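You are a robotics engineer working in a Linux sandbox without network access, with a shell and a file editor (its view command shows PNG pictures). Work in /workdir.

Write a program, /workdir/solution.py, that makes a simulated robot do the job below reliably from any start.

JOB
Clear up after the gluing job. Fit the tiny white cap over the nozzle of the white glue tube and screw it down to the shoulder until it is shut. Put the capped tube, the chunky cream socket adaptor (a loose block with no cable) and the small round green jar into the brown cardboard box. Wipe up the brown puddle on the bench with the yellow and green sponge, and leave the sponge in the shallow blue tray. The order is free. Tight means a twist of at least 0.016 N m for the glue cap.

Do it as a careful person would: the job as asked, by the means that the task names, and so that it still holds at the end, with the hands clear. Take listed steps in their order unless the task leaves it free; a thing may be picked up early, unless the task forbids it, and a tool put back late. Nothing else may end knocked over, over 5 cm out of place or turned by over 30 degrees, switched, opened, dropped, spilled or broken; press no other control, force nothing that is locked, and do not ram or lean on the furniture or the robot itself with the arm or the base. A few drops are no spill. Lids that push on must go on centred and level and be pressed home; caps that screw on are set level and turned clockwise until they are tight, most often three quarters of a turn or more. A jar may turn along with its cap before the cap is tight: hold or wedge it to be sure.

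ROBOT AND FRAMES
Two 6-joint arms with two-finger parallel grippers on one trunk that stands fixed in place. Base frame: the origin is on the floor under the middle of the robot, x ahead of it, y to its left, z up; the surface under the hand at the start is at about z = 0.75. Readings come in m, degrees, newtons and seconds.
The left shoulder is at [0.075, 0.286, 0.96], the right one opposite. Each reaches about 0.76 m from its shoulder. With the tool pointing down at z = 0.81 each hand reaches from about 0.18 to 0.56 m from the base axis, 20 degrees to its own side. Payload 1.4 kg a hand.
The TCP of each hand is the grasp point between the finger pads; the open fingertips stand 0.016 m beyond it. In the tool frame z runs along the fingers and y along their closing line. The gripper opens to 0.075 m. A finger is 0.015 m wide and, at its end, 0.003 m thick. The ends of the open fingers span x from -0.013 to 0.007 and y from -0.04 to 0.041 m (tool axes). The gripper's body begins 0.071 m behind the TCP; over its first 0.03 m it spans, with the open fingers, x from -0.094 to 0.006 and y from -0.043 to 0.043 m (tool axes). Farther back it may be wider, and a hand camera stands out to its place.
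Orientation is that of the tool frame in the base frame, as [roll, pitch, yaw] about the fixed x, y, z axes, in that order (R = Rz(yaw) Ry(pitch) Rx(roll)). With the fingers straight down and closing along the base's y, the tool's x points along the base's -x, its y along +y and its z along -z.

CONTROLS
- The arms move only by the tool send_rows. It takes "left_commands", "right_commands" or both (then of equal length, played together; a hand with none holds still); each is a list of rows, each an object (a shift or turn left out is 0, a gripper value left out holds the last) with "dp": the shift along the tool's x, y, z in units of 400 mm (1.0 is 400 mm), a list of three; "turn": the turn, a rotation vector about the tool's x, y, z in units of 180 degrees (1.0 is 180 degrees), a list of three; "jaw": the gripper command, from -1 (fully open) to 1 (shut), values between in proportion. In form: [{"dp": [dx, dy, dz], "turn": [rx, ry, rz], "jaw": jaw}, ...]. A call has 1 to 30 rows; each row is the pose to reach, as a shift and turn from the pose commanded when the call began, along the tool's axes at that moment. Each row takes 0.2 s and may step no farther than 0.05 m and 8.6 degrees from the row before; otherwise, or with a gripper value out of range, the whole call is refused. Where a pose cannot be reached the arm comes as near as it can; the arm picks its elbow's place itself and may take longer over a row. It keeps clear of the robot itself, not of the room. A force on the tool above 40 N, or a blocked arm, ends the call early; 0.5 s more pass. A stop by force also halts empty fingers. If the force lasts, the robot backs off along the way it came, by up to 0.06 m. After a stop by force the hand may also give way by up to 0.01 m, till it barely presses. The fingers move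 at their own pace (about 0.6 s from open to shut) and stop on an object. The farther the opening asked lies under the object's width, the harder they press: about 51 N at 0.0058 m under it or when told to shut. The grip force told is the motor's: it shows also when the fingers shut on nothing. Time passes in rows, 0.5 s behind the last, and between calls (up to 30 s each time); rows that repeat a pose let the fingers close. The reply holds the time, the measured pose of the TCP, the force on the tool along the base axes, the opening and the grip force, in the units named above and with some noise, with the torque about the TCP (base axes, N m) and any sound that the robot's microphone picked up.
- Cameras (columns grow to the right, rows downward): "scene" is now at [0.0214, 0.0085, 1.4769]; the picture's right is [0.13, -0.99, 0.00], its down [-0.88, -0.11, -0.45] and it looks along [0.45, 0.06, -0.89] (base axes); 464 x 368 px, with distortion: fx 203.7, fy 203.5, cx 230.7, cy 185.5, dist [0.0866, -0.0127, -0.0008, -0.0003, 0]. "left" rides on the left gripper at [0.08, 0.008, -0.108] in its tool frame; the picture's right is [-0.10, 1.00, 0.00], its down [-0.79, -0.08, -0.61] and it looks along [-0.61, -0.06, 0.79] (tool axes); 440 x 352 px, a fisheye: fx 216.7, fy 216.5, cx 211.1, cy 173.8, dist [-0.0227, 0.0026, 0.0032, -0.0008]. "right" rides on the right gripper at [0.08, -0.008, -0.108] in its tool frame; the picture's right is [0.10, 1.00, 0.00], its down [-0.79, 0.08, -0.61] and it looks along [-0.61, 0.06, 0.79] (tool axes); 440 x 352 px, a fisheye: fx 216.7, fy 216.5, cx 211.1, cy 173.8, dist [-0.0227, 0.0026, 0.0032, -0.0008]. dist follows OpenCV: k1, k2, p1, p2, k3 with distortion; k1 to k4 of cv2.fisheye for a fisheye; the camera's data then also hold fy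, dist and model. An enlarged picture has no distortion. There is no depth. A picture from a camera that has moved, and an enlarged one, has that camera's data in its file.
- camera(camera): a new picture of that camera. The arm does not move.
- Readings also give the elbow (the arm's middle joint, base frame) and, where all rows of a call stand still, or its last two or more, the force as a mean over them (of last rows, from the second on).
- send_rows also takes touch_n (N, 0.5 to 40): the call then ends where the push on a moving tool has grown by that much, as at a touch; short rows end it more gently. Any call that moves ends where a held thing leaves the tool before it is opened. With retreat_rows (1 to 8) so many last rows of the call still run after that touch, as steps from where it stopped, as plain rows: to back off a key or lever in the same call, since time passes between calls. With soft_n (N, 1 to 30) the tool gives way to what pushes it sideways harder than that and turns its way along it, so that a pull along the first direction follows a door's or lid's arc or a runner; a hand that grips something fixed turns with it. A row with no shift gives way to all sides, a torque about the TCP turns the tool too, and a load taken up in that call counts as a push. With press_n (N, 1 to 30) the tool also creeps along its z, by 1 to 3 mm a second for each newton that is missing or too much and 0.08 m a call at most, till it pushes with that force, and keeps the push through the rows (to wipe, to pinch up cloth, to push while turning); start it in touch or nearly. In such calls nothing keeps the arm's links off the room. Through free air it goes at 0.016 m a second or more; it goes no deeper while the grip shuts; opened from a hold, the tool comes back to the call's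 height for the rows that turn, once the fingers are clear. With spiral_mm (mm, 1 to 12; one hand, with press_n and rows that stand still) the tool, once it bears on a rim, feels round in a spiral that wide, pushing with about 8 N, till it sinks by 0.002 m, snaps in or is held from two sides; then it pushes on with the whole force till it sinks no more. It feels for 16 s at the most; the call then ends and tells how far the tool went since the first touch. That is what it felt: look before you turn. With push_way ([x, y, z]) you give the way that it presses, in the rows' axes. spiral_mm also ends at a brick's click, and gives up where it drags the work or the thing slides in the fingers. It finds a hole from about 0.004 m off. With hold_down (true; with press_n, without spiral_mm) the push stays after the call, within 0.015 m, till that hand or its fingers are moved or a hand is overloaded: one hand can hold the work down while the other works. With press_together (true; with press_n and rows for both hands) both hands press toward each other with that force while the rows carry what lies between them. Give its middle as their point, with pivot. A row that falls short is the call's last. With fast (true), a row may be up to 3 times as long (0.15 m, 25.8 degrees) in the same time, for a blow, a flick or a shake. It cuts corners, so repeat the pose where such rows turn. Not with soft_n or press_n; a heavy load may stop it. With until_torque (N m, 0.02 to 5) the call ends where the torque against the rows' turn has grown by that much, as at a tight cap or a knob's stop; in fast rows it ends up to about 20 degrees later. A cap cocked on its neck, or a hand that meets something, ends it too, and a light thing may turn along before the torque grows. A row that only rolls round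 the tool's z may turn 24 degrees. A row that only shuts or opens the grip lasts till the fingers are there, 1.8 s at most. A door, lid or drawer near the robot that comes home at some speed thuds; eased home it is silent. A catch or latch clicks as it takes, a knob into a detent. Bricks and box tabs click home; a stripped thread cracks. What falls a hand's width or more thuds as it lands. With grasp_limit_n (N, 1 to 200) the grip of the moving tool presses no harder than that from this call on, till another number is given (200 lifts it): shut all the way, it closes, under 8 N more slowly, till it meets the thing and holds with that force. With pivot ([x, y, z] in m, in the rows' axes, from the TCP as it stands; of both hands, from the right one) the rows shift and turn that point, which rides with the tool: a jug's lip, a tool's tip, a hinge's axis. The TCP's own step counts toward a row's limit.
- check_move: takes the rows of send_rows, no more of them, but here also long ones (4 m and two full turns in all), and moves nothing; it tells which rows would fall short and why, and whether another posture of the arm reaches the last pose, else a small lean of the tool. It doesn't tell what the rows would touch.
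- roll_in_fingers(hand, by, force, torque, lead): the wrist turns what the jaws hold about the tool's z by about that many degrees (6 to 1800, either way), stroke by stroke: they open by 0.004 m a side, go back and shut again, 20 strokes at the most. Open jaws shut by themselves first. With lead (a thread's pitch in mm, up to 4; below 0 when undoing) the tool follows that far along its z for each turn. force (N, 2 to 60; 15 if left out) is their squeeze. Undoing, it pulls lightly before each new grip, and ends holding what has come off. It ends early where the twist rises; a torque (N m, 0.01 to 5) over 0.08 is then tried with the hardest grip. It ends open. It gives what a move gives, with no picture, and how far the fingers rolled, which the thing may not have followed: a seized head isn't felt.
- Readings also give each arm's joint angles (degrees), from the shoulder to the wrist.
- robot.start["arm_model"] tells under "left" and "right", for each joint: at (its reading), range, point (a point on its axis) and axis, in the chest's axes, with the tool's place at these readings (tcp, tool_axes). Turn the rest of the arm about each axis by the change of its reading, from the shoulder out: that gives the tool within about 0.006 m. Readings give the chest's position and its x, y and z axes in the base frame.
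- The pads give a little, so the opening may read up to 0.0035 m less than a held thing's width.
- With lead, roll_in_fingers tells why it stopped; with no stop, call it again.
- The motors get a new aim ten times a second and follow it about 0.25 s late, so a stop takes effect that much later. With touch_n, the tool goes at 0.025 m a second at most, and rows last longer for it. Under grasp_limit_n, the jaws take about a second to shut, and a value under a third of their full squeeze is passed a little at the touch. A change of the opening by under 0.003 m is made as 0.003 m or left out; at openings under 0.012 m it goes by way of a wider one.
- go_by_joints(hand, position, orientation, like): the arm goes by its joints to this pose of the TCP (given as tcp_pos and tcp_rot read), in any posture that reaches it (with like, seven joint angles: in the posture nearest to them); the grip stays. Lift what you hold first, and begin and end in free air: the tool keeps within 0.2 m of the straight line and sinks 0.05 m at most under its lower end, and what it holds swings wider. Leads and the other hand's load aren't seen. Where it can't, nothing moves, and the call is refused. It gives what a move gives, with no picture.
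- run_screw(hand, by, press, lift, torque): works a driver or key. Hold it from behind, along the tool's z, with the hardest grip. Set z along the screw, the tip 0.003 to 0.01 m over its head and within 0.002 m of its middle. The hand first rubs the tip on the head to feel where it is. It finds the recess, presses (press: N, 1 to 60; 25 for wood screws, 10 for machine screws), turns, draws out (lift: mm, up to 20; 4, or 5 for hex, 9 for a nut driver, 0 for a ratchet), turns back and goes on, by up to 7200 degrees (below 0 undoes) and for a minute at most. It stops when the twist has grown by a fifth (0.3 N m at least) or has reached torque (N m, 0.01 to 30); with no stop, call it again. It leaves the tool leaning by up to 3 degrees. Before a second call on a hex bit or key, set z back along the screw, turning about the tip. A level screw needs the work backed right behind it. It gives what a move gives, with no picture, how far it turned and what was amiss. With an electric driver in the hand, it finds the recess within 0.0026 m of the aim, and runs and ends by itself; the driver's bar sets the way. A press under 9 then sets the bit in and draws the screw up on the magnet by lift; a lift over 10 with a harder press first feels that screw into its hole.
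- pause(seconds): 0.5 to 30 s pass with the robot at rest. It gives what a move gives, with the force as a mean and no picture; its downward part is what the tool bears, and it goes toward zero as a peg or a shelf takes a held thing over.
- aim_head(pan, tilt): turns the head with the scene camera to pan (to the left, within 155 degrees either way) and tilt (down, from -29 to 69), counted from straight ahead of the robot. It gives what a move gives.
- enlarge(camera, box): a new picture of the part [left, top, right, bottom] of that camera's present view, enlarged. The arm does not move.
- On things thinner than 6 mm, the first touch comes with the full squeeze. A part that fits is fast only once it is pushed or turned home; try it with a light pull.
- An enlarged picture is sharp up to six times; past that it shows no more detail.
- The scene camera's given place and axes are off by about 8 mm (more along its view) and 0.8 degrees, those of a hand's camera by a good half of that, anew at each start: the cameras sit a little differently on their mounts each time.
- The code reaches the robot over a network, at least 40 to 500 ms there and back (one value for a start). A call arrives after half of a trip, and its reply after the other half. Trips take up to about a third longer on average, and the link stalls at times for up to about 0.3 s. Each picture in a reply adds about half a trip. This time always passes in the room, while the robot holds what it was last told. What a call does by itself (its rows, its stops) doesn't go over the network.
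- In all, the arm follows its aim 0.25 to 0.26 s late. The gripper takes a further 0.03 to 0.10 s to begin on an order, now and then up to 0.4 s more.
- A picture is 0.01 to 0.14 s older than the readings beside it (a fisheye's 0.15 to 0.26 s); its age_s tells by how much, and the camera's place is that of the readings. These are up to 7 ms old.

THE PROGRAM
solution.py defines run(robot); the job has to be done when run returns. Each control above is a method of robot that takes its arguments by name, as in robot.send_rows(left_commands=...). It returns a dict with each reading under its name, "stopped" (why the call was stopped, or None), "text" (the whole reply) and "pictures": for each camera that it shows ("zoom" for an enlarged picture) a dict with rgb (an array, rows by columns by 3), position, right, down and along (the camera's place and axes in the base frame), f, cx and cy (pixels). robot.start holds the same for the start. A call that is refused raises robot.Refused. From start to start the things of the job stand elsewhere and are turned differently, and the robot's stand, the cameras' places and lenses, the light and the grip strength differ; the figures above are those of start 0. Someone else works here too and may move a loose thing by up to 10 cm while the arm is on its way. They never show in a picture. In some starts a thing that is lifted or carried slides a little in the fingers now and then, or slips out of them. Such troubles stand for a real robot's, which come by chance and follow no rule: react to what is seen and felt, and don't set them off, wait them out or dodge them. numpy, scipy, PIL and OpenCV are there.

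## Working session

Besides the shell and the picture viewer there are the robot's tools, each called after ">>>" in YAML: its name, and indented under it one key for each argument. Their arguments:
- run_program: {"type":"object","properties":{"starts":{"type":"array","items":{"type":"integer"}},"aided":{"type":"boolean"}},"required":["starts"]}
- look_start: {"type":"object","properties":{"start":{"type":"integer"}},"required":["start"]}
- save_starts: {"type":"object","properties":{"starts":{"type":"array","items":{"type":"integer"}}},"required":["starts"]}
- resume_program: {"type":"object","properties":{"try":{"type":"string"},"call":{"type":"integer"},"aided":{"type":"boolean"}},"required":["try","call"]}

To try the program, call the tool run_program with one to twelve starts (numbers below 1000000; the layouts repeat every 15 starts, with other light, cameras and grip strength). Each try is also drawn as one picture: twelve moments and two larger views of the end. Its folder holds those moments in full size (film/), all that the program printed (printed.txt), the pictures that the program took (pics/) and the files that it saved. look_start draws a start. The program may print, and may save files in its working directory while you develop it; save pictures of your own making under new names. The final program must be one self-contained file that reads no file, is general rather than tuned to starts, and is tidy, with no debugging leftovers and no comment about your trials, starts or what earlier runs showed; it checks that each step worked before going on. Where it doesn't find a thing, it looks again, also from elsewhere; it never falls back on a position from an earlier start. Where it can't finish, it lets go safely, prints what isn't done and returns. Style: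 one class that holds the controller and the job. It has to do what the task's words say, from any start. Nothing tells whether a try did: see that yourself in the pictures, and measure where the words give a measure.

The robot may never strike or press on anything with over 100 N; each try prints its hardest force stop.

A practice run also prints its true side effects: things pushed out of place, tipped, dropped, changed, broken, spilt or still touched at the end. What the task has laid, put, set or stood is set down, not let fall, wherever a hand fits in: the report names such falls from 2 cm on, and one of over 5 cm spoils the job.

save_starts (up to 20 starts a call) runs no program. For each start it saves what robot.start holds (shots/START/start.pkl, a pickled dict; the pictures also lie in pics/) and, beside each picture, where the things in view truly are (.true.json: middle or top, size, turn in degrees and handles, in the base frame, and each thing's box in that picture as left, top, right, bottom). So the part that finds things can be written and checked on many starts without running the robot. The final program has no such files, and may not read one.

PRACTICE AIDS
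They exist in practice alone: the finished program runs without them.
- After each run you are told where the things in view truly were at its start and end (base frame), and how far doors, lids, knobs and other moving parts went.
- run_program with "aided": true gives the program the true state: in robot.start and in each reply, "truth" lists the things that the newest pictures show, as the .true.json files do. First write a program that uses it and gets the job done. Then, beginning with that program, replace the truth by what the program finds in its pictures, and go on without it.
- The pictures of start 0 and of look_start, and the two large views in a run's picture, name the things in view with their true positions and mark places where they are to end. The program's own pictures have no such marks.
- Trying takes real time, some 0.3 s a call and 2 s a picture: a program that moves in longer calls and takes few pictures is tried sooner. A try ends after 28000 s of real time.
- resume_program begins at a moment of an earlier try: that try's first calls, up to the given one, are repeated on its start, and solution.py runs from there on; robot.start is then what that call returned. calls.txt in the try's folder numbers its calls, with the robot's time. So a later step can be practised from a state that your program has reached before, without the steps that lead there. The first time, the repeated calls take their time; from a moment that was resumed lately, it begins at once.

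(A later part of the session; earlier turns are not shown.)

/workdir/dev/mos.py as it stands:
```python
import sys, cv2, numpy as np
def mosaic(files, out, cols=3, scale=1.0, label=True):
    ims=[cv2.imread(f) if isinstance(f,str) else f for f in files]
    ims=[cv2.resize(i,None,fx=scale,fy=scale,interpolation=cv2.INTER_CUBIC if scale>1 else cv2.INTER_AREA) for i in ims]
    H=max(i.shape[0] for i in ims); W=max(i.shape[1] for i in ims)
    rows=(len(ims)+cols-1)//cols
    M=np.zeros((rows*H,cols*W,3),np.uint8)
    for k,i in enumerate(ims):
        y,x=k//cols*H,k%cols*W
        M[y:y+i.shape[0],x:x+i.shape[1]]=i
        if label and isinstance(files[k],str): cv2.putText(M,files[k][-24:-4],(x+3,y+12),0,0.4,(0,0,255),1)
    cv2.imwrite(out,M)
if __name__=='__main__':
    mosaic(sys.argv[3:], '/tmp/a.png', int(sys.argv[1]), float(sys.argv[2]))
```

```bash
cd /workdir/dev; grep -n '' ../runs/032_start1/log.txt | awk '/#46 /{p=1} /#63 /{p=0} p' | cut -c1-200 | cut -d: -f2-;  grep -n '' ../runs/032_start0/log.txt | awk '/#257 /{p=1} /#274 /{p=0} p' | cut -c1-200 | cut -d: -f2- | grep '^#'; python3 mos.py 2 1 $(ls ../runs/032_start1/pics/* | grep -e 04[6-9]_ -e 05[0-9]_ | grep png)
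```

```text
#46 92s send r 25 at [ 514.1 -119.6  876.9] F [-4.5, -1.5, 0.4] w 0.075 0.0  
#47 93s send r 1 at [ 514.4 -120.4  872.9] F [1.9, -0.9, -0.6] w 0.063 0.0  
  reg right 454 [17.6 -9.3 -0.6] change [ 0.8 -6.3  0.2] [0.7 0.  0.2]
  sight tube [ 0.6 -0.1  0. ] -0.0 q0.82
#49 95s send r 2 at [ 517.1 -122.1  840.4] F [0.8, -0.1, 1.6] w 0.0601 0.1  
  reg right 386 [17.5 -9.1  0.5] change [-0.1  0.3  1.2] [-0.1  0.  -0.1]
  sight tube [ 0.3 -0.1  0. ] 0.1 q0.79
#51 98s send r 4 at [ 515.6 -121.7  809.2] F [0.1, -0.6, 1.7] w 0.0601 0.1  
#52 99s send r 1 at [ 515.1 -121.9  805.3] F [3.8, 1.4, -0.4] w 0.0601 0.0  
#53 100s send r 1 at [ 516.2 -119.6  805.6] F [2.4, 1.6, -0.2] w 0.0601 0.0  
#54 101s send r 1 at [ 513.3 -119.8  805.3] F [2.8, 1.3, -0.8] w 0.0601 0.0  
#55 103s send r 3 at [ 513.6 -119.3  805.5] F [1.4, 1.2, -0.6] w 0.0536 17.7  {'grasp_limit_n': 20}
SETBACK ^^^^^^^^^^
  File "solution.py", line 1351, in pick
    log('PICK', hand, hold.name, 'cost %.1f' % hold.cost, 'z', hold.rot[:, 2].round(2), 'x', hold.rot[:, 0].round(2)); super().pick(hand, hold); self.tr(hold.name)
                                                                                                                       ~~~~~~~~~~~~^^^^^^^^^^^^
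  File "solution.py", line 953, in pick
    self.check_load(hand)
    ~~~~~~~~~~~~~~~^^^^^^
  File "solution.py", line 909, in check_load
    raise RuntimeError('the %s is not held well' % load.name)
RuntimeError: the tube is not held well

#56 105s send r 3 at [ 513.  -119.6  835.8] F [-2.6, -1.0, -1.2] w 0.0233 0.0 stopped in row 3 (right hand): the held thing left the tool; the commanded pose is now the measured one 
    TEXT ['stopped in row 3 (right hand): the held thing left the tool; the commanded pose is now the measured one']
#57 107s send r 3 at [ 513.9 -119.4  835.6] F [-0.1, -0.8, 0.7] w 0.0386 0.1  
#58 109s send r 3 at [ 513.3 -119.7  875.1] F [0.3, 0.1, -2.1] w 0.0386 0.0  
#59 114s send r 25 at [ 217.8 -499.9  999.5] F [3.9, -2.4, 1.2] w 0.0386 0.0  
#60 116s send r 1 at [ 218.6 -499.7  995.6] F [-3.5, 5.1, -3.6] w 0.0386 0.0  
#61 116s go_b r 0 at [ 219.4 -499.5  996. ] F [1.9, -2.9, 1.7] w 0.0386 0.1  
#62 118s send l 1 at [219.8 471.4 999. ] F [-2.7, -2.0, -4.0] w 0.075 0.0  
checkpoint 62
SURVEY #65 9s jar 536,20 2 q0.87 spo 429,-444 148 q0.88 box 444,292 19 q0.81 tub 510,-114^ 269 q0.84 tra 431,-442 148 q0.77 ada 510,-114 269 q0.00 cap 514,-220 0 q0.87 wet 0 packed []
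PICK right tube cost 0.5 z [ 0.  0. -1.] x [ 1. -0.  0.]
#66 132s send r 25 at [ 508.8 -118.8  876. ] F [-11.3, -7.2, -1.8] w 0.0386 0.0  
#67 133s send r 1 at [ 509.3 -119.7  876.8] F [-10.3, -5.5, -2.7] w 0.0596 0.2  
  reg right 388 [14.2 -5.4  1.1] change [-0.3  0.   1.7] [ 0.3  1.  -0. ]
  sight tube [0.1 1.3 0. ] -0.2 q0.50
#69 136s send r 3 at [ 510.4 -118.4  840.1] F [0.1, 0.9, 1.2] w 0.0596 0.0  
  reg right 315 [13.  -4.4  0.8] change [-1.2  0.9 -0.3] [-0.1  0.2 -0.2]
  sight tube [0.9 0.2 0. ] 0.4 q0.43
#71 138s send r 4 at [ 511.1 -117.3  809.1] F [0.3, 0.5, 1.6] w 0.0596 0.0  
#72 139s send r 1 at [ 512.2 -117.3  806.7] F [-2.6, -1.5, 1.3] w 0.0596 0.1  
#73 142s send r 3 at [ 511.8 -118.5  805.2] F [3.8, 2.2, 2.0] w 0.0309 17.9  {'grasp_limit_n': 20}
#74 144s send r 3 at [ 510.2 -119.9  825.8] F [-0.4, 0.1, -2.1] w 0.0309 17.3  
  truth tube [0.496, -0.11, 0.816] yaw 84.0 tilt 82 [0.796, 0.836]
#75 147s send r 14 at [415.5 -42.2 823.1] F [6.1, 3.4, -1.8] w 0.0309 17.6  
#76 149s send r 2 at [416.2 -43.  791.9] F [-0.4, 0.4, 1.8] w 0.0309 17.6  
  reg right 153 [16.3 -5.2 -0.3] change [ 0.4  0.7 -1.2] [ 0.7 -0.1 -0.1]
PUT right tube [420. -40. 750.] 210 cost 0.5
#78 151s send r 2 at [416.  -42.2 781.1] F [0.9, 1.6, 1.6] w 0.0309 17.2  
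#79 152s send r 3 at [415.8 -42.1 766.5] F [0.9, 0.4, 1.3] w 0.0309 17.5  
#80 154s send r 3 at [415.4 -41.9 766.5] F [-0.5, 0.4, 2.4] w 0.0428 0.2  
#81 156s send r 6 at [415.4 -42.8 839.9] F [0.2, -0.1, -1.2] w 0.0428 0.2  
checkpoint 81
#82 162s send r 27 at [ 218.9 -498.5 1001.5] F [2.9, -1.1, 2.0] w 0.0428 0.0  
#83 163s send r 1 at [ 219.  -497.9  997.8] F [-2.8, 3.9, -2.6] w 0.0428 0.1  
#84 164s go_b r 0 at [ 219.  -497.6  997.8] F [0.3, -0.8, 0.0] w 0.0428 0.1  
SURVEY #87 10s jar 535,20 52 q0.87 spo 429,-444 148 q0.89 box 444,292 19 q0.81 tub 420,-40 210 q0.72 ada 512,-117 270 q0.50 tra 431,-442 149 q0.80 cap 514,-220 0 q0.88 wet 0 packed []
PICK left tube cost 0.0 z [ 0.  0. -1.] x [-1.  0.  0.]
#88 177s send l 26 at [357.8  38.  844.9] F [-5.4, 5.9, 0.1] w 0.075 0.0  
#89 178s send l 2 at [361.1  40.1 810.4] F [0.4, -0.3, 2.6] w 0.05 0.0  
#90 180s send l 3 at [361.   40.1 810.5] F [-0.3, 0.1, 1.5] w 0.05 0.0  
  fingers left [ 0.5 -2.5  5.2] 0.91
  reg left 210 [16.3  3.5  0.5] change [16.3  3.5  0.5] [-1.4  0.  -1.3]
#93 187s send l 23 at [415.7 -42.3 838.6] F [-6.0, 7.5, 0.2] w 0.05 0.0  
#94 188s send l 1 at [414.6 -41.9 835. ] F [3.3, -3.5, -1.3] w 0.0601 0.0  
  reg left 332 [13.4  4.5 -1.2] change [-1.5 -0.3 -2.7] [ 1.1 -0.5  0.3]
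  sight tube [-0.6  1.1  0. ] -1.6 q0.76
#96 190s send l 2 at [415.4 -43.8 802.9] F [1.0, -3.9, 1.6] w 0.0601 0.0  
  reg left 223 [13.3  4.8 -1. ] change [-0.1  0.2  0.3] [-0.  -0.1 -0.1]
  sight tube [ 0.7 -1.2  0. ] 1.2 q0.79
#98 193s send l 4 at [415.6 -44.5 771.5] F [0.4, -1.0, 2.1] w 0.0601 0.1  
#99 194s send l 1 at [415.1 -43.1 768.2] F [-3.8, 4.6, 1.3] w 0.0601 0.2  
#100 197s send l 3 at [417.1 -42.8 767.1] F [-2.4, 1.9, 1.3] w 0.0309 17.1  {'grasp_limit_n': 20}
#101 199s send l 3 at [416.2 -40.7 788.9] F [-0.8, -0.2, -2.6] w 0.0309 17.1  
  truth tube [0.409, -0.036, 0.779] yaw 23.0 tilt 82 [0.759, 0.799]
#102 204s send l 21 at [ 399.6 -147.4  853.9] F [1.4, 0.4, 2.1] w 0.0309 16.4  
#103 205s send l 1 at [ 397.9 -149.3  851.8] F [2.7, -6.5, -4.5] w 0.0309 16.5  
 |NOZZLE_B q0.67 2.2 1d
 |H NonePICK right cap cost 0.0 z [ 0.  0. -1.] x [-1.  0.  0.]
#105 211s send r 21 at [ 513.  -219.2  844.7] F [-8.5, -2.6, -1.2] w 0.0428 0.0  
#106 212s send r 1 at [ 513.1 -220.9  844. ] F [10.5, 1.6, -0.9] w 0.025 0.1  
  reg right 293 [16.2 -3.3 -0.3] change [ 1.2 -1.9 -1. ] [ 0.1 -0.1  0.3]
  sight cap [0.3 0.3 0. ] 0.0 q0.86
#109 215s send r 3 at [ 513.9 -220.1  799.7] F [-3.4, -1.0, 2.1] w 0.025 0.0  
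  reg right 138 [16.  -3.3  1.2] change [-0.2 -0.   1.4] [-0.  -0.  -0.1]
  sight cap [-0.  0.  0.] 0.0 q0.85
#112 218s send r 3 at [ 515.5 -220.1  778. ] F [-1.4, -0.2, 3.2] w 0.025 0.1  
#113 219s send r 1 at [ 515.2 -222.1  773.9] F [3.8, 0.9, 0.8] w 0.025 0.1  
#114 220s send r 1 at [ 514.  -220.1  774.1] F [1.5, 0.9, -1.0] w 0.025 0.1  
#115 222s send r 3 at [ 511.8 -219.8  773.8] F [-3.5, -0.4, 0.5] w 0.0078 21.3  {'grasp_limit_n': 15}
#116 224s send r 3 at [ 510.9 -220.   796.9] F [-0.1, -0.1, -1.6] w 0.0078 21.7  
  truth cap [0.499, -0.218, 0.783] yaw 90.0 tilt 2 [0.773, 0.793]
#117 229s send r 21 at [ 407.2 -160.4  958.2] F [5.1, 2.0, 1.4] w 0.0078 20.9  
#118 230s send r 1 at [ 407.1 -160.8  955.7] F [6.3, 1.8, 1.9] w 0.0078 21.8  
  reg right 509 [11.  -4.   0.9] change [-3.2  0.6  0.3] [ 0.4 -0.1  0.1]
 |NOZZLE_B q0.81 0.2 1d
 |SHOULDER q0.98 3.2 0d
 |NOZZLE_A q0.92 0.1 1d
 |CAP_HELD q0.76 0.4 2d
  STAGE 0 h 32.0 lat [2.1 5.5 0.4] tilt [ 3.1  0.2 -0.1] cap [-2.8  0.1 28.5] nozzle [-33.1  -0.9   2.4] [-0.99 -0.02 -0.15] link [-3.  -1.3  0.2] cap 393,-158,942 y149 t3 tube 387,-153,841 y125 t
#122 234s send r 2 at [ 402.1 -166.4  944.8] F [5.3, 2.5, 0.7] w 0.0078 22.0  
#123 235s send r 1 at [ 400.5 -165.6  943.9] F [-0.2, -0.6, -0.2] w 0.0078 21.5  
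#124 236s send r 1 at [ 401.2 -166.1  943.9] F [3.4, 1.8, 0.8] w 0.0078 21.8  
 |NOZZLE_B q0.87 0.0 0d
 |NOZZLE_A q0.87 0.6 1d
 |CAP_HELD q0.85 0.6 1d
 |CAP_MOUT q0.97 2.5 1d
  STAGE 1 h 24.3 lat [-0.3 -1.5 -0.1] tilt [ 2.4 -0.1 -0.1] cap [-2.6 -0.4 28.6] nozzle [-33.1  -0.9   2.4] [-0.99 -0.02 -0.16] link [-2.5  0.4 -3.8] cap 390,-163,931 y149 t6 tube 387,-153,841 y12
#127 238s send r 1 at [ 401.5 -164.5  936.9] F [5.2, 4.3, 0.9] w 0.0076 21.9  
#128 239s send r 1 at [ 400.1 -165.9  936.6] F [-2.5, 0.2, -0.8] w 0.0076 21.6  
#129 240s send r 1 at [ 400.5 -164.   936.4] F [-0.4, -0.1, -0.3] w 0.0076 21.3  
#130 241s send r 1 at [ 401.1 -165.1  936.4] F [-2.2, -1.1, -0.9] w 0.0076 22.0  
 |NOZZLE_B q0.88 0.0 1d
 |NOZZLE_A q0.68 0.5 1d
 |CAP_HELD q0.85 0.2 0d
 |CAP_MOUT q0.94 0.2 2d
  STAGE 2 h 17.3 lat [-0.1 -0.3 -0. ] tilt [ 0.2 -0.  -0. ] cap [-2.6 -0.2 28.6] nozzle [-33.   -0.9   2.4] [-0.99 -0.02 -0.15] link [-2.6  0.3 -4.3] cap 390,-161,923 y149 t8 tube 387,-153,842 y12
#133 244s send r 1 at [ 401.5 -163.7  928.1] F [-0.2, -0.7, 1.6] w 0.0076 21.8  
#134 245s send r 1 at [ 400.6 -165.   928.6] F [-3.0, -0.3, -0.5] w 0.0076 21.1  
#135 246s send r 1 at [ 401.8 -164.9  928.6] F [-4.8, -2.3, -1.0] w 0.0076 22.0  
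#136 247s send r 1 at [ 400.5 -165.   929.5] F [-0.8, 0.3, -0.6] w 0.0076 21.0  
#137 248s send r 1 at [ 401.3 -164.   929.3] F [0.7, 0.5, -0.4] w 0.0076 21.4  
#138 249s send r 1 at [ 400.7 -165.5  929.2] F [-1.7, -0.7, 0.3] w 0.0076 21.5  
#139 250s send r 1 at [ 402.8 -164.3  929.6] F [4.7, 2.8, 1.4] w 0.0076 21.8  
 |TUBE_BEL q0.87 0.4 0d
 |SHOULDER q0.58 1.3 0d
 |CAP_MOUT q0.93 0.7 1d
  STAGE 3 h 9.6 lat [0.7 1.2 0.1] tilt [0.  0.5 0. ] cap [-2.6 -0.2 28.6] nozzle [-32.8  -0.8   2.7] [-0.99 -0.02 -0.14] link [-1.7 -0.9 -3.4] cap 391,-159,916 y149 t8 tube 387,-153,842 y125 t5
#142 252s send r 1 at [ 402.7 -164.3  924.2] F [4.1, 1.9, 1.4] w 0.0076 21.4  
#143 253s send r 1 at [ 402.1 -165.3  924.1] F [-0.1, 0.4, -0.2] w 0.0076 21.6  
#144 254s send r 1 at [ 401.8 -163.8  923.9] F [-3.0, -2.5, 0.3] w 0.0076 21.6  
#145 255s send r 1 at [ 402.  -165.7  924.1] F [1.0, 0.8, 0.3] w 0.0076 22.1  
#146 256s send r 1 at [ 403.2 -164.4  923.8] F [-5.4, -1.2, -0.3] w 0.0076 21.7  
#147 257s send r 1 at [ 401.5 -165.5  923.9] F [-0.8, -0.1, -0.4] w 0.0076 21.4  
#148 258s send r 1 at [ 402.8 -163.7  923.2] F [1.9, 1.1, 0.9] w 0.0076 21.4  
 |TUBE_BEL q0.84 0.1 0d
 |SHOULDER q0.60 1.3 0d
  STAGE 4 h 2.3 lat [ 1.5  0.1 -0. ] tilt [0.2 0.7 0.1] cap [-2.6 -0.2 28.6] nozzle [-32.9  -0.8   2.7] [-0.99 -0.02 -0.14] link [-2.3  0.  -2.8] cap 392,-160,910 y149 t8 tube 387,-153,842 y126 t5
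#151 260s send r 1 at [ 402.2 -163.4  921.4] F [4.1, 2.1, 0.5] w 0.0076 21.4  
#152 261s send r 1 at [ 400.3 -163.9  921.3] F [-2.5, 0.3, -0.9] w 0.0076 21.3  
#153 262s send r 1 at [ 401.7 -164.   921.1] F [-2.8, -1.9, -1.8] w 0.0076 22.0  
#154 263s send r 1 at [ 401.5 -163.2  920.8] F [2.3, 0.2, 1.8] w 0.0076 21.3  
#155 264s send r 1 at [ 401.1 -163.9  920.8] F [-2.0, -1.1, -0.8] w 0.0076 21.1  
#156 265s send r 1 at [ 401.4 -163.1  920.7] F [-4.5, -2.4, -2.0] w 0.0076 21.5  
#157 266s send r 1 at [ 401.6 -164.2  921. ] F [-1.7, -0.1, -0.5] w 0.0076 21.2  
 |TUBE_BEL q0.84 0.0 0d
 |SHOULDER q0.61 0.4 0d
  STAGE 5 h -0.5 lat [ 0.3 -1.1 -0.1] tilt [0.8 0.8 0.1] cap [-2.6 -0.2 28.6] nozzle [-32.8  -0.7   2.7] [-0.99 -0.02 -0.14] link [-2.4  0.3 -2.5] cap 390,-161,908 y149 t8 tube 387,-152,842 y126 t
#160 268s send r 1 at [ 401.9 -162.5  919.4] F [0.6, -0.4, 0.4] w 0.0076 21.3  
#161 269s send r 1 at [ 401.9 -163.5  919.7] F [-0.1, -0.8, -1.0] w 0.0076 21.0  
#162 270s send r 1 at [ 402.  -163.4  919.7] F [-0.1, 0.3, 0.5] w 0.0076 21.3  
#163 271s send r 1 at [ 402.  -162.8  919.4] F [-1.1, -2.1, -1.0] w 0.0076 21.7  
#164 272s send r 1 at [ 402.  -163.1  919.4] F [-1.2, -1.7, -0.3] w 0.0076 21.1  
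#165 273s send r 1 at [ 402.  -163.   919.4] F [-1.6, -1.0, -0.5] w 0.0076 21.5  
#166 274s send r 1 at [ 402.  -163.   919.4] F [-0.9, -1.0, -0.6] w 0.0076 21.2  
checkpoint 166
#167 276s send r 3 at [ 402.  -163.   919.4] F [-0.4, -0.5, 0.0] w 0.0076 21.5  {'grasp_limit_n': 20}
#168 279s send r 7 at [ 399.7 -162.4  918.3] F [-2.1, -0.3, 0.4] w 0.0076 20.9  {'until_torque': 0.07}
  STROKE False 50 w 7.6 20.9 0.07 link [-2.4  0.3 -2.5] nozzle [-32.8  -0.7   2.7] cap 392,-159,905 y100 t7 tube 387,-152,842 y125 t7
#169 281s send r 3 at [ 399.9 -162.8  918.3] F [-1.1, 0.4, 0.2] w 0.0206 0.1  
#170 284s send r 11 at [ 403.2 -164.8  918.8] F [6.8, 2.6, 1.5] w 0.0206 0.0  
 |TUBE_BEL q0.79 0.1 0d
 |SHOULDER q0.64 1.4 0d
 |H 7.3#173 286s send r 1 at [ 402.7 -163.1  918.4] F [-1.7, -0.7, -0.9] w 0.0206 0.1  
#174 287s send r 1 at [ 402.9 -163.5  919.8] F [3.3, 0.7, -0.9] w 0.0206 0.0  
#175 289s send r 3 at [ 404.6 -162.5  921.6] F [2.6, -0.1, 0.2] w 0.0063 42.9  {'grasp_limit_n': 20}
#176 294s send r 11 at [ 399.7 -162.6  920.5] F [2.6, 0.0, 0.8] w 0.0061 42.1  {'until_torque': 0.07}
  STROKE False 75 w 6.1 42.1 0.07 link [-1.3  1.  -2. ] nozzle [-32.8  -0.8   2.8] cap 392,-159,905 y25 t7 tube 387,-152,842 y125 t7
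#177 296s send r 3 at [ 399.7 -162.6  920.4] F [-1.3, -0.4, -0.8] w 0.0202 0.1  
#178 298s send r 11 at [ 402.8 -164.8  921.8] F [4.3, 1.8, 1.5] w 0.0202 0.0  
 |TUBE_BEL q0.75 0.1 0d
 |SHOULDER q0.61 0.5 0d
 |H 6.6#181 301s send r 1 at [ 403.4 -162.2  921.1] F [-3.7, -1.8, -0.4] w 0.0202 0.0  
#182 302s send r 1 at [ 403.  -162.9  918.1] F [-2.5, -1.2, 0.6] w 0.0202 0.1  
#183 303s send r 1 at [ 404.1 -161.6  918.8] F [3.0, 1.5, -0.7] w 0.0202 0.1  
#184 304s send r 1 at [ 402.7 -162.8  918.3] F [-0.3, -1.4, -0.1] w 0.0202 0.2  
#185 305s send r 1 at [ 404.5 -161.2  918.5] F [0.3, -0.1, -0.4] w 0.0202 0.1  
#186 306s send r 1 at [ 403.5 -162.2  918.6] F [-0.6, 0.3, -0.6] w 0.0202 0.1  
 |TUBE_BEL q0.77 0.4 1d
 |SHOULDER q0.66 0.5 0d
 |H 6.9#189 309s send r 3 at [ 403.8 -162.9  919.1] F [-0.5, -0.1, -0.1] w 0.0067 43.3  {'grasp_limit_n': 20}
#190 313s send r 11 at [ 398.5 -161.9  918.9] F [5.4, 2.6, 1.5] w 0.0067 43.2  {'until_torque': 0.07}
  STROKE False 75 w 6.7 43.2 0.07 link [-1.3  0.9 -1.8] nozzle [-32.6  -0.8   3.1] cap 392,-158,905 y-53 t7 tube 388,-152,843 y126 t6
#191 315s send r 3 at [ 401.2 -161.   918.5] F [2.6, 2.0, 1.7] w 0.0197 0.0  
#192 318s send r 11 at [ 404.2 -163.6  919.8] F [6.3, 2.1, -0.2] w 0.0197 0.0  
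 |TUBE_BEL q0.79 0.4 0d
 |SHOULDER q0.73 0.4 0d
 |H 6.3#195 320s send r 1 at [ 402.6 -163.3  919.7] F [-0.9, -1.1, -1.1] w 0.0197 0.1  
#196 321s send r 1 at [ 404.  -162.3  919.7] F [-3.9, -2.1, -2.2] w 0.0197 0.2  
#197 322s send r 1 at [ 402.6 -162.3  919.8] F [-5.5, -3.9, -2.2] w 0.0197 0.1  
#198 323s send r 1 at [ 403.5 -162.9  919.8] F [-1.9, -0.3, -0.6] w 0.0197 0.0  
#199 324s send r 1 at [ 402.9 -161.9  919.8] F [-1.8, -1.4, -0.9] w 0.0197 0.0  
#200 325s send r 1 at [ 403.8 -162.2  920.1] F [0.1, -0.2, -1.1] w 0.0197 0.0  
#201 327s send r 3 at [ 405.4 -162.1  919.9] F [-0.1, -0.2, -0.2] w 0.0065 47.7  {'grasp_limit_n': 20}
#202 332s send r 11 at [ 400.  -161.8  920.1] F [2.4, 1.3, 1.4] w 0.0065 47.3  {'until_torque': 0.07}
  STROKE False 75 w 6.5 47.3 0.07 link [-1.   0.8 -1.7] nozzle [-32.9  -0.9   2.9] cap 393,-158,905 y-130 t7 tube 388,-151,844 y126 t7
#203 333s send r 3 at [ 403.  -160.6  919.6] F [1.9, 1.3, 1.3] w 0.0195 0.0  
#204 336s send r 11 at [ 406.3 -162.2  919.6] F [6.6, 2.7, 1.4] w 0.0195 0.0  
 |TUBE_BEL q0.70 0.4 0d
 |SHOULDER q0.70 1.1 0d
 |H 5.5#207 339s send r 1 at [ 405.1 -162.6  919.2] F [2.6, 2.1, 0.4] w 0.0195 0.0  
#208 341s send r 3 at [ 404.7 -161.4  919.3] F [1.2, 0.8, 0.3] w 0.0071 46.7  {'grasp_limit_n': 20}
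#209 345s send r 11 at [ 399.9 -161.4  919.6] F [0.8, 0.2, 0.3] w 0.0069 46.9  {'until_torque': 0.035}
  STROKE False 75 w 6.9 46.9 0.035 link [ 0.1  0.7 -1.8] nozzle [-32.7  -0.8   3.1] cap 392,-158,906 y154 t6 tube 389,-152,845 y126 t6
#210 347s send r 3 at [ 401.7 -160.6  918.4] F [2.9, 1.4, 0.3] w 0.0199 0.1  
#211 350s send r 11 at [ 405.2 -161.2  918.7] F [7.4, 3.6, 1.0] w 0.0199 0.1  
 |TUBE_BEL q0.76 0.4 0d
 |SHOULDER q0.61 0.7 0d
 |H 5.1#214 352s send r 1 at [ 402.8 -162.6  919.8] F [1.2, 0.4, -2.0] w 0.0199 0.1  
#215 354s send r 1 at [ 404.  -161.3  920.9] F [5.0, 1.4, -0.3] w 0.0199 0.1  
#216 356s send r 3 at [ 404.6 -161.   922.2] F [3.4, 1.5, -0.5] w 0.0063 46.8  {'grasp_limit_n': 20}
#217 358s send r 11 at [ 402.2 -162.5  920.3] F [4.1, 1.7, 1.1] w 0.0063 46.4 stopped in row 4 (right hand): the torque grew by the amount asked; the commanded pose is now the measured one {'until
    TEXT ['stopped in row 4 (right hand): the torque grew by the amount asked; the commanded pose is now the measured one']
  STROKE True 22 w 6.3 46.4 0.035 link [-0.1  1.2 -1.3] nozzle [-33.   -0.8   2.9] cap 391,-158,905 y136 t5 tube 387,-152,843 y125 t6
#218 360s send r 3 at [ 402.2 -162.6  920.2] F [2.9, 2.0, 1.4] w 0.0204 0.0  
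#219 361s send r 3 at [ 404.  -163.8  921.7] F [5.0, 2.3, 0.7] w 0.0204 0.0  
 |TUBE_BEL q0.83 0.2 0d
 |SHOULDER q0.75 0.5 0d
 |H 5.1#222 363s send r 1 at [ 403.8 -163.4  918.8] F [4.5, 0.0, 0.7] w 0.0204 0.1  
#223 364s send r 1 at [ 401.9 -163.9  917.2] F [-3.3, -0.6, -1.3] w 0.0204 0.0  
#224 365s send r 1 at [ 404.3 -161.8  921.7] F [1.2, 1.2, -1.0] w 0.0204 0.0  
#225 366s send r 1 at [ 401.6 -162.5  919.8] F [-2.3, 0.3, 0.4] w 0.0204 0.1  
#226 367s send r 1 at [ 403.1 -162.   919.5] F [3.2, 2.1, -0.8] w 0.0204 0.0  
#227 368s send r 1 at [ 401.8 -162.4  918.9] F [3.0, 0.9, 0.1] w 0.0204 0.0  
 |TUBE_BEL q0.82 0.0 0d
 |SHOULDER q0.56 1.0 0d
 |H 5.2#230 371s send r 1 at [ 401.9 -162.6  918.8] F [-1.3, -1.2, -0.8] w 0.0204 0.1  
#231 372s send r 1 at [ 402.  -162.8  918.8] F [1.1, 1.0, -0.3] w 0.0204 0.1  
#232 374s send r 3 at [ 403.  -162.1  918.8] F [3.7, 0.8, 0.0] w 0.0067 43.1  {'grasp_limit_n': 20}
#233 375s send r 11 at [ 402.4 -162.4  917.8] F [2.5, 1.2, 1.0] w 0.0065 41.9 stopped in row 3 (right hand): the torque grew by the amount asked; the commanded pose is now the measured one {'until
    TEXT ['stopped in row 3 (right hand): the torque grew by the amount asked; the commanded pose is now the measured one']
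  STROKE True 4 w 6.5 41.9 0.035 link [-0.4  0.5 -1.6] nozzle [-33.1  -0.9   2.8] cap 390,-157,902 y140 t6 tube 386,-152,841 y125 t6
#234 377s send r 3 at [ 402.  -162.5  917.1] F [2.4, 1.6, 0.4] w 0.0206 0.0  
#235 378s send r 1 at [ 402.  -162.1  918.7] F [7.5, 1.5, 0.8] w 0.0206 0.1  
 |TUBE_BEL q0.75 0.4 0d
 |SHOULDER q0.84 0.6 0d
 |H 5.0#238 380s send r 1 at [ 401.3 -162.7  917.4] F [1.9, 0.2, 1.4] w 0.0206 0.1  
#239 382s send r 3 at [ 401.7 -162.9  917.3] F [-0.3, -1.5, 0.6] w 0.0063 41.4  {'grasp_limit_n': 20}
#240 385s send r 11 at [ 398.8 -163.8  917.6] F [2.4, 1.6, 1.9] w 0.0063 40.5 stopped in row 4 (right hand): the torque grew by the amount asked; the commanded pose is now the measured one {'until
    TEXT ['stopped in row 4 (right hand): the torque grew by the amount asked; the commanded pose is now the measured one']
  STROKE True 23 w 6.3 40.5 0.035 link [-0.3  0.9 -1.2] nozzle [-33.3  -0.9   2.5] cap 389,-157,902 y136 t5 tube 385,-152,841 y125 t5
#241 386s send r 3 at [ 398.5 -163.8  916.2] F [3.2, 1.2, 0.2] w 0.0202 0.0  
#242 388s send r 4 at [ 400.9 -165.3  916.3] F [2.7, 0.5, 0.1] w 0.0202 0.0  
 |TUBE_BEL q0.82 0.0 1d
 |SHOULDER q0.63 1.0 0d
 |H 5.2#245 390s send r 1 at [ 400.  -162.6  917.3] F [2.8, -0.2, -0.6] w 0.0202 0.0  
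#246 391s send r 1 at [ 399.6 -162.4  916.9] F [2.3, 1.0, 2.9] w 0.0202 0.0  
 |TUBE_BEL q0.79 0.3 0d
 |SHOULDER q0.75 0.4 0d
 |H 5.9#249 394s send r 1 at [ 397.9 -163.4  915.1] F [3.5, 1.6, 0.2] w 0.0202 0.1  
#250 394s send r 1 at [ 399.6 -161.9  918.3] F [0.6, 0.7, -0.9] w 0.0202 0.2  
#251 396s send r 1 at [ 399.3 -162.4  917.9] F [0.3, -0.3, -0.8] w 0.0202 0.1  
#252 397s send r 3 at [ 399.2 -163.   957.1] F [-0.1, -1.2, -3.4] w 0.0202 0.1  
#253 401s send r 18 at [ 221.5 -501.3 1002.2] F [3.3, -3.1, 3.2] w 0.0202 0.1  
#254 402s send r 1 at [ 221.1 -501.   999.4] F [-3.9, 3.0, -1.5] w 0.0202 0.0  
#255 403s go_b r 0 at [ 220.8 -500.9  999.5] F [-0.6, 0.5, -1.4] w 0.0202 0.1  
#256 408s send l 20 at [464.1 300.4 865.9] F [-2.8, -0.1, -0.8] w 0.0309 15.5  
#257 409s send l 1 at [465.2 300.2 849.8] F [0.6, -0.5, 0.8] w 0.0309 16.3  
  reg left False [9.4 3.  0. ] change [0. 0. 0.] [0. 0. 0.]
  sight box [-7.5  2.3  0. ] -0.1 q0.82
PUT left tube [476.8 316.5 753. ] 289 cost -0.5
#259 412s send l 5 at [476.6 310.7 785.2] F [0.6, 0.5, 2.0] w 0.0309 16.3  
#260 413s send l 3 at [475.7 311.9 769.9] F [-2.6, -0.8, 2.2] w 0.0309 16.4  
#261 415s send l 3 at [476.7 312.2 769.3] F [0.7, -0.8, 1.4] w 0.0428 0.1  
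#262 417s send l 6 at [476.8 312.1 844.6] F [1.2, -0.7, -2.1] w 0.0428 0.0  
checkpoint 262
#263 422s send l 19 at [ 219.3  469.1 1000.1] F [2.2, 0.3, -1.4] w 0.0428 0.0  
#264 423s send l 1 at [218.8 469.6 999.1] F [-3.2, -4.0, -3.8] w 0.0428 0.0  
#265 424s go_b l 0 at [219.1 469.7 999.2] F [0.5, 0.0, 0.2] w 0.0428 0.1  
SURVEY #268 9s jar 535,20 -14 q0.87 spo 429,-444 148 q0.90 box 443,292 19 q0.82 tub 483,314 287 q0.00 ada 512,-117 270 q0.50 tra 431,-442 149 q0.80 wet 0 packed ['tube']
PICK right adaptor cost 0.5 z [ 0.  0. -1.] x [ 1. -0.  0.]
#269 438s send r 26 at [ 509.4 -112.2  844.5] F [-9.7, -5.4, -1.4] w 0.0202 0.1  
#270 440s send r 1 at [ 511.4 -114.   845.4] F [-6.6, -3.5, -0.6] w 0.0748 0.0  
  reg right 372 [14.1 -6.3  0.8] change [ 0.6 -1.4  0.1] [0.  0.1 0.1]
  sight adaptor [-1.6  1.5  0. ] -0.8 q0.65
#272 442s send r 2 at [ 511.  -112.2  820.7] F [1.3, 1.1, 1.1] w 0.0748 0.0  
  reg right 289 [14.  -6.9  0.7] change [-0.  -0.6 -0.1] [-0.1  0.  -0. ]
  sight adaptor [0. 0. 0.] -0.0 q0.64
#274 445s send r 5 at [ 511.7 -113.1  778.2] F [0.3, -0.1, 1.7] w 0.0748 0.0  
#275 446s send r 1 at [ 511.4 -112.5  774.8] F [1.5, 0.0, 1.1] w 0.0748 0.0  
#276 449s send r 3 at [ 511.2 -112.8  774.4] F [-3.6, -1.9, 0.5] w 0.0538 16.4  {'grasp_limit_n': 18}
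#277 450s send r 3 at [ 509.7 -114.9  793.6] F [-1.4, 0.4, -3.6] w 0.0538 16.2  
  truth adaptor [0.495, -0.115, 0.787] yaw 89.0 tilt 1 [0.768, 0.806]
#278 454s send r 14 at [421.1 -39.3 794.5] F [-2.6, -2.8, -1.6] w 0.0538 16.6  
#279 455s send r 1 at [421.6 -38.  795.5] F [3.1, 3.4, -2.2] w 0.0538 16.3  
  reg right 126 [16.3 -5.1 -1.4] change [-0.2  0.9 -1.6] [ 0.1  0.1 -0. ]
PUT right adaptor [420. -40. 750.] 210 cost 0.5
#281 457s send r 2 at [420.6 -37.  787.3] F [-4.1, -4.1, 0.2] w 0.0538 16.5  
#282 458s send r 3 at [422.  -37.8 773.8] F [-4.1, -2.1, -0.2] w 0.0538 15.9  
#283 460s send r 3 at [421.9 -37.8 773.9] F [-1.7, -0.7, 0.7] w 0.0649 0.1  
#284 462s send r 6 at [421.8 -38.  848.4] F [0.8, 0.4, -2.1] w 0.0649 0.0  
checkpoint 284
#285 468s send r 27 at [ 220.6 -499.3 1000. ] F [3.0, -1.0, 1.6] w 0.0649 0.1  
#286 469s send r 1 at [ 220.1 -498.6  998.3] F [-1.1, 3.9, -1.5] w 0.0649 0.1  
#287 470s go_b r 0 at [ 220.4 -498.4  998.3] F [1.6, -1.0, 1.3] w 0.0649 0.1  
SURVEY #290 10s jar 536,20 -4 q0.88 spo 429,-444 148 q0.89 box 444,292 19 q0.82 tub 483,313 287 q0.00 ada 418,-40 210 q0.57 tra 431,-442 149 q0.81 wet 0 packed ['tube']
PICK left adaptor cost 0.2 z [ 0.  0. -1.] x [-1.  0.  0.]
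#291 485s send l 30 at [432.5 -11.3 850.9] F [-3.5, 3.8, -0.5] w 0.0428 0.1  
#292 486s send l 1 at [420.  -38.4 845.2] F [-6.4, 6.8, -0.8] w 0.0428 0.1  
#293 487s send l 1 at [420.8 -38.4 840.7] F [6.6, -7.1, -1.3] w 0.0748 0.1  
  reg left 443 [14.7  6.6 -1.4] change [ 1.5  2.  -0.3] [ 0.  -0.1 -0.3]
  sight adaptor [-0.2  0.1  0. ] 0.0 q0.63
#295 489s send l 2 at [422.  -39.2 821. ] F [1.1, -1.7, 2.8] w 0.0748 0.0  
  reg left 342 [15.1  6.4 -0.6] change [ 0.4 -0.1  0.8] [-0.   0.1 -0. ]
  sight adaptor [ 0.1 -0.1  0. ] 0.2 q0.59
#297 492s send l 5 at [421.4 -39.1 776.4] F [0.5, -1.5, 1.7] w 0.0748 0.2  
#298 493s send l 1 at [421.  -39.4 773.7] F [2.6, -1.7, 0.6] w 0.0748 0.0  
#299 496s send l 3 at [420.  -38.1 772.1] F [-0.3, -0.7, -0.4] w 0.0538 16.2  {'grasp_limit_n': 18}
#300 497s send l 3 at [418.9 -37.4 791.1] F [3.4, -3.2, -3.8] w 0.0538 16.8  
  truth adaptor [0.404, -0.037, 0.787] yaw 31.0 tilt 1 [0.767, 0.806]
#301 501s send l 18 at [421.4 297.5 854.4] F [-0.5, -0.8, -0.4] w 0.0538 16.1  
#302 502s send l 1 at [420.1 297.1 853.4] F [-2.4, 0.1, -1.7] w 0.0538 15.9  
  reg left False [9.6 3.5 0. ] change [0. 0. 0.] [0. 0. 0.]
  sight box [-8.4  3.9  0. ] -0.1 q0.76
PUT left adaptor [393.8 307.4 753. ] 289 cost -0.5
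#304 505s send l 6 at [391.4 308.1 788.4] F [0.6, -0.3, 0.8] w 0.0538 16.8  
#305 507s send l 3 at [391.1 309.  777.7] F [-2.3, -1.0, 4.2] w 0.0538 16.4  
#306 509s send l 3 at [391.1 308.3 778.1] F [1.0, 0.4, -0.3] w 0.0649 0.1  
#307 511s send l 5 at [392.  308.8 850.1] F [0.4, 0.4, -2.5] w 0.0649 0.0  
checkpoint 307
#308 515s send l 19 at [ 218.5  468.5 1000.5] F [-0.4, -0.8, -2.1] w 0.0649 0.0  
#309 516s send l 1 at [219.6 468.4 998.3] F [-1.3, -2.5, -2.2] w 0.0649 0.1  
#310 517s go_b l 0 at [219.8 468.3 998.4] F [0.5, -0.7, 0.2] w 0.0649 0.1  
SURVEY #313 9s jar 535,20 -18 q0.87 spo 429,-444 148 q0.88 box 444,292 19 q0.81 tub 483,314 287 q0.00 ada 400,306 289 q0.00 tra 431,-442 149 q0.81 wet 0 packed ['tube', 'adaptor']
PICK left jar cost 1.0 z [ 0.41  0.   -0.91] x [-0.91  0.   -0.41]
#314 530s send l 25 at [537.   19.  849.3] F [-10.2, 6.7, -0.4] w 0.0649 0.0  
#315 532s send l 1 at [537.2  19.6 844.8] F [2.0, -0.8, -0.7] w 0.0697 0.1  
  reg left 247 [16.8  4.4 -0.4] change [2.7 0.2 0.9] [ 0.1  0.3 -0.2]
  sight jar [0.1 0.1 0. ] 0.0 q0.78
#317 534s send l 3 at [537.2  20.6 806.2] F [-2.5, 2.3, 1.6] w 0.0697 0.1  
  reg left 189 [17.1  4.1 -0.2] change [ 0.2 -0.3  0.3] [ 0.1 -0.2 -0.1]
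  sight jar [ 0.3 -0.3  0. ] 0.0 q0.72
#319 536s send l 4 at [536.9  20.7 777.6] F [1.2, -1.1, -0.6] w 0.0697 0.1  
#320 537s send l 1 at [537.   19.7 775.9] F [-4.8, 3.8, 1.6] w 0.0697 0.1  
#321 538s send l 1 at [537.2  20.  775.9] F [-1.4, 0.5, 1.2] w 0.0697 0.0  
#322 539s send l 1 at [537.1  20.  775.8] F [-1.1, 1.4, 1.1] w 0.0697 0.0  
#323 540s send l 1 at [537.1  20.  775.7] F [-1.6, 1.3, 2.0] w 0.0697 0.0  
#324 541s send l 1 at [536.9  19.6 775.7] F [-0.7, -0.2, 0.9] w 0.0697 0.0  
#325 542s send l 1 at [537.   19.9 775.4] F [-2.2, 1.5, 0.7] w 0.0697 0.1  
#326 546s send l 3 at [537.   19.9 775.2] F [-2.8, 2.8, 1.5] w 0.0447 11.7  {'grasp_limit_n': 15}
#327 547s send l 3 at [536.6  20.8 798.5] F [5.2, -3.0, -2.2] w 0.0447 11.4  
  truth jar [0.519, 0.02, 0.784] yaw 90.0 tilt 0 [0.772, 0.796]
#328 551s send l 16 at [430.7 260.8 859.8] F [7.1, -0.3, -0.5] w 0.0447 11.4  
#329 552s send l 1 at [429.9 262.3 858.8] F [3.9, -0.3, 0.1] w 0.0447 11.0  
  reg left False [11.6  3.6 -1. ] change [0. 0. 0.] [0. 0. 0.]
  sight box [-5.6  4.2  0. ] -0.3 q0.56
PUT left jar [410.9 236.7 753. ] 288 cost 0.1
#331 556s send l 6 at [409.6 236.4 793.2] F [-0.6, -0.7, 2.0] w 0.0447 12.0  
#332 557s send l 3 at [409.5 236.6 778.5] F [2.1, -0.6, 1.3] w 0.0447 11.6  
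#333 558s send l 3 at [408.9 236.  777.3] F [0.5, -0.1, 1.7] w 0.0559 0.1  
#334 560s send l 6 at [411.1 235.5 854. ] F [1.6, -0.3, -2.2] w 0.0559 0.1  
checkpoint 334
#335 565s send l 19 at [220.8 471.2 999.2] F [3.1, 0.5, -1.1] w 0.0559 0.1  
#336 566s send l 1 at [220.2 470.3 997.6] F [-2.0, -2.8, -2.7] w 0.0559 0.2  
#337 567s go_b l 0 at [220.3 470.3 997.7] F [0.5, -1.0, 0.2] w 0.0559 0.1  
SURVEY #340 10s jar 417,240 3 q0.73 spo 429,-444 148 q0.89 tub 483,314 287 q0.76 ada 400,306 289 q0.60 tra 431,-442 149 q0.80 wet 0 packed ['tube', 'adaptor', 'jar']
```

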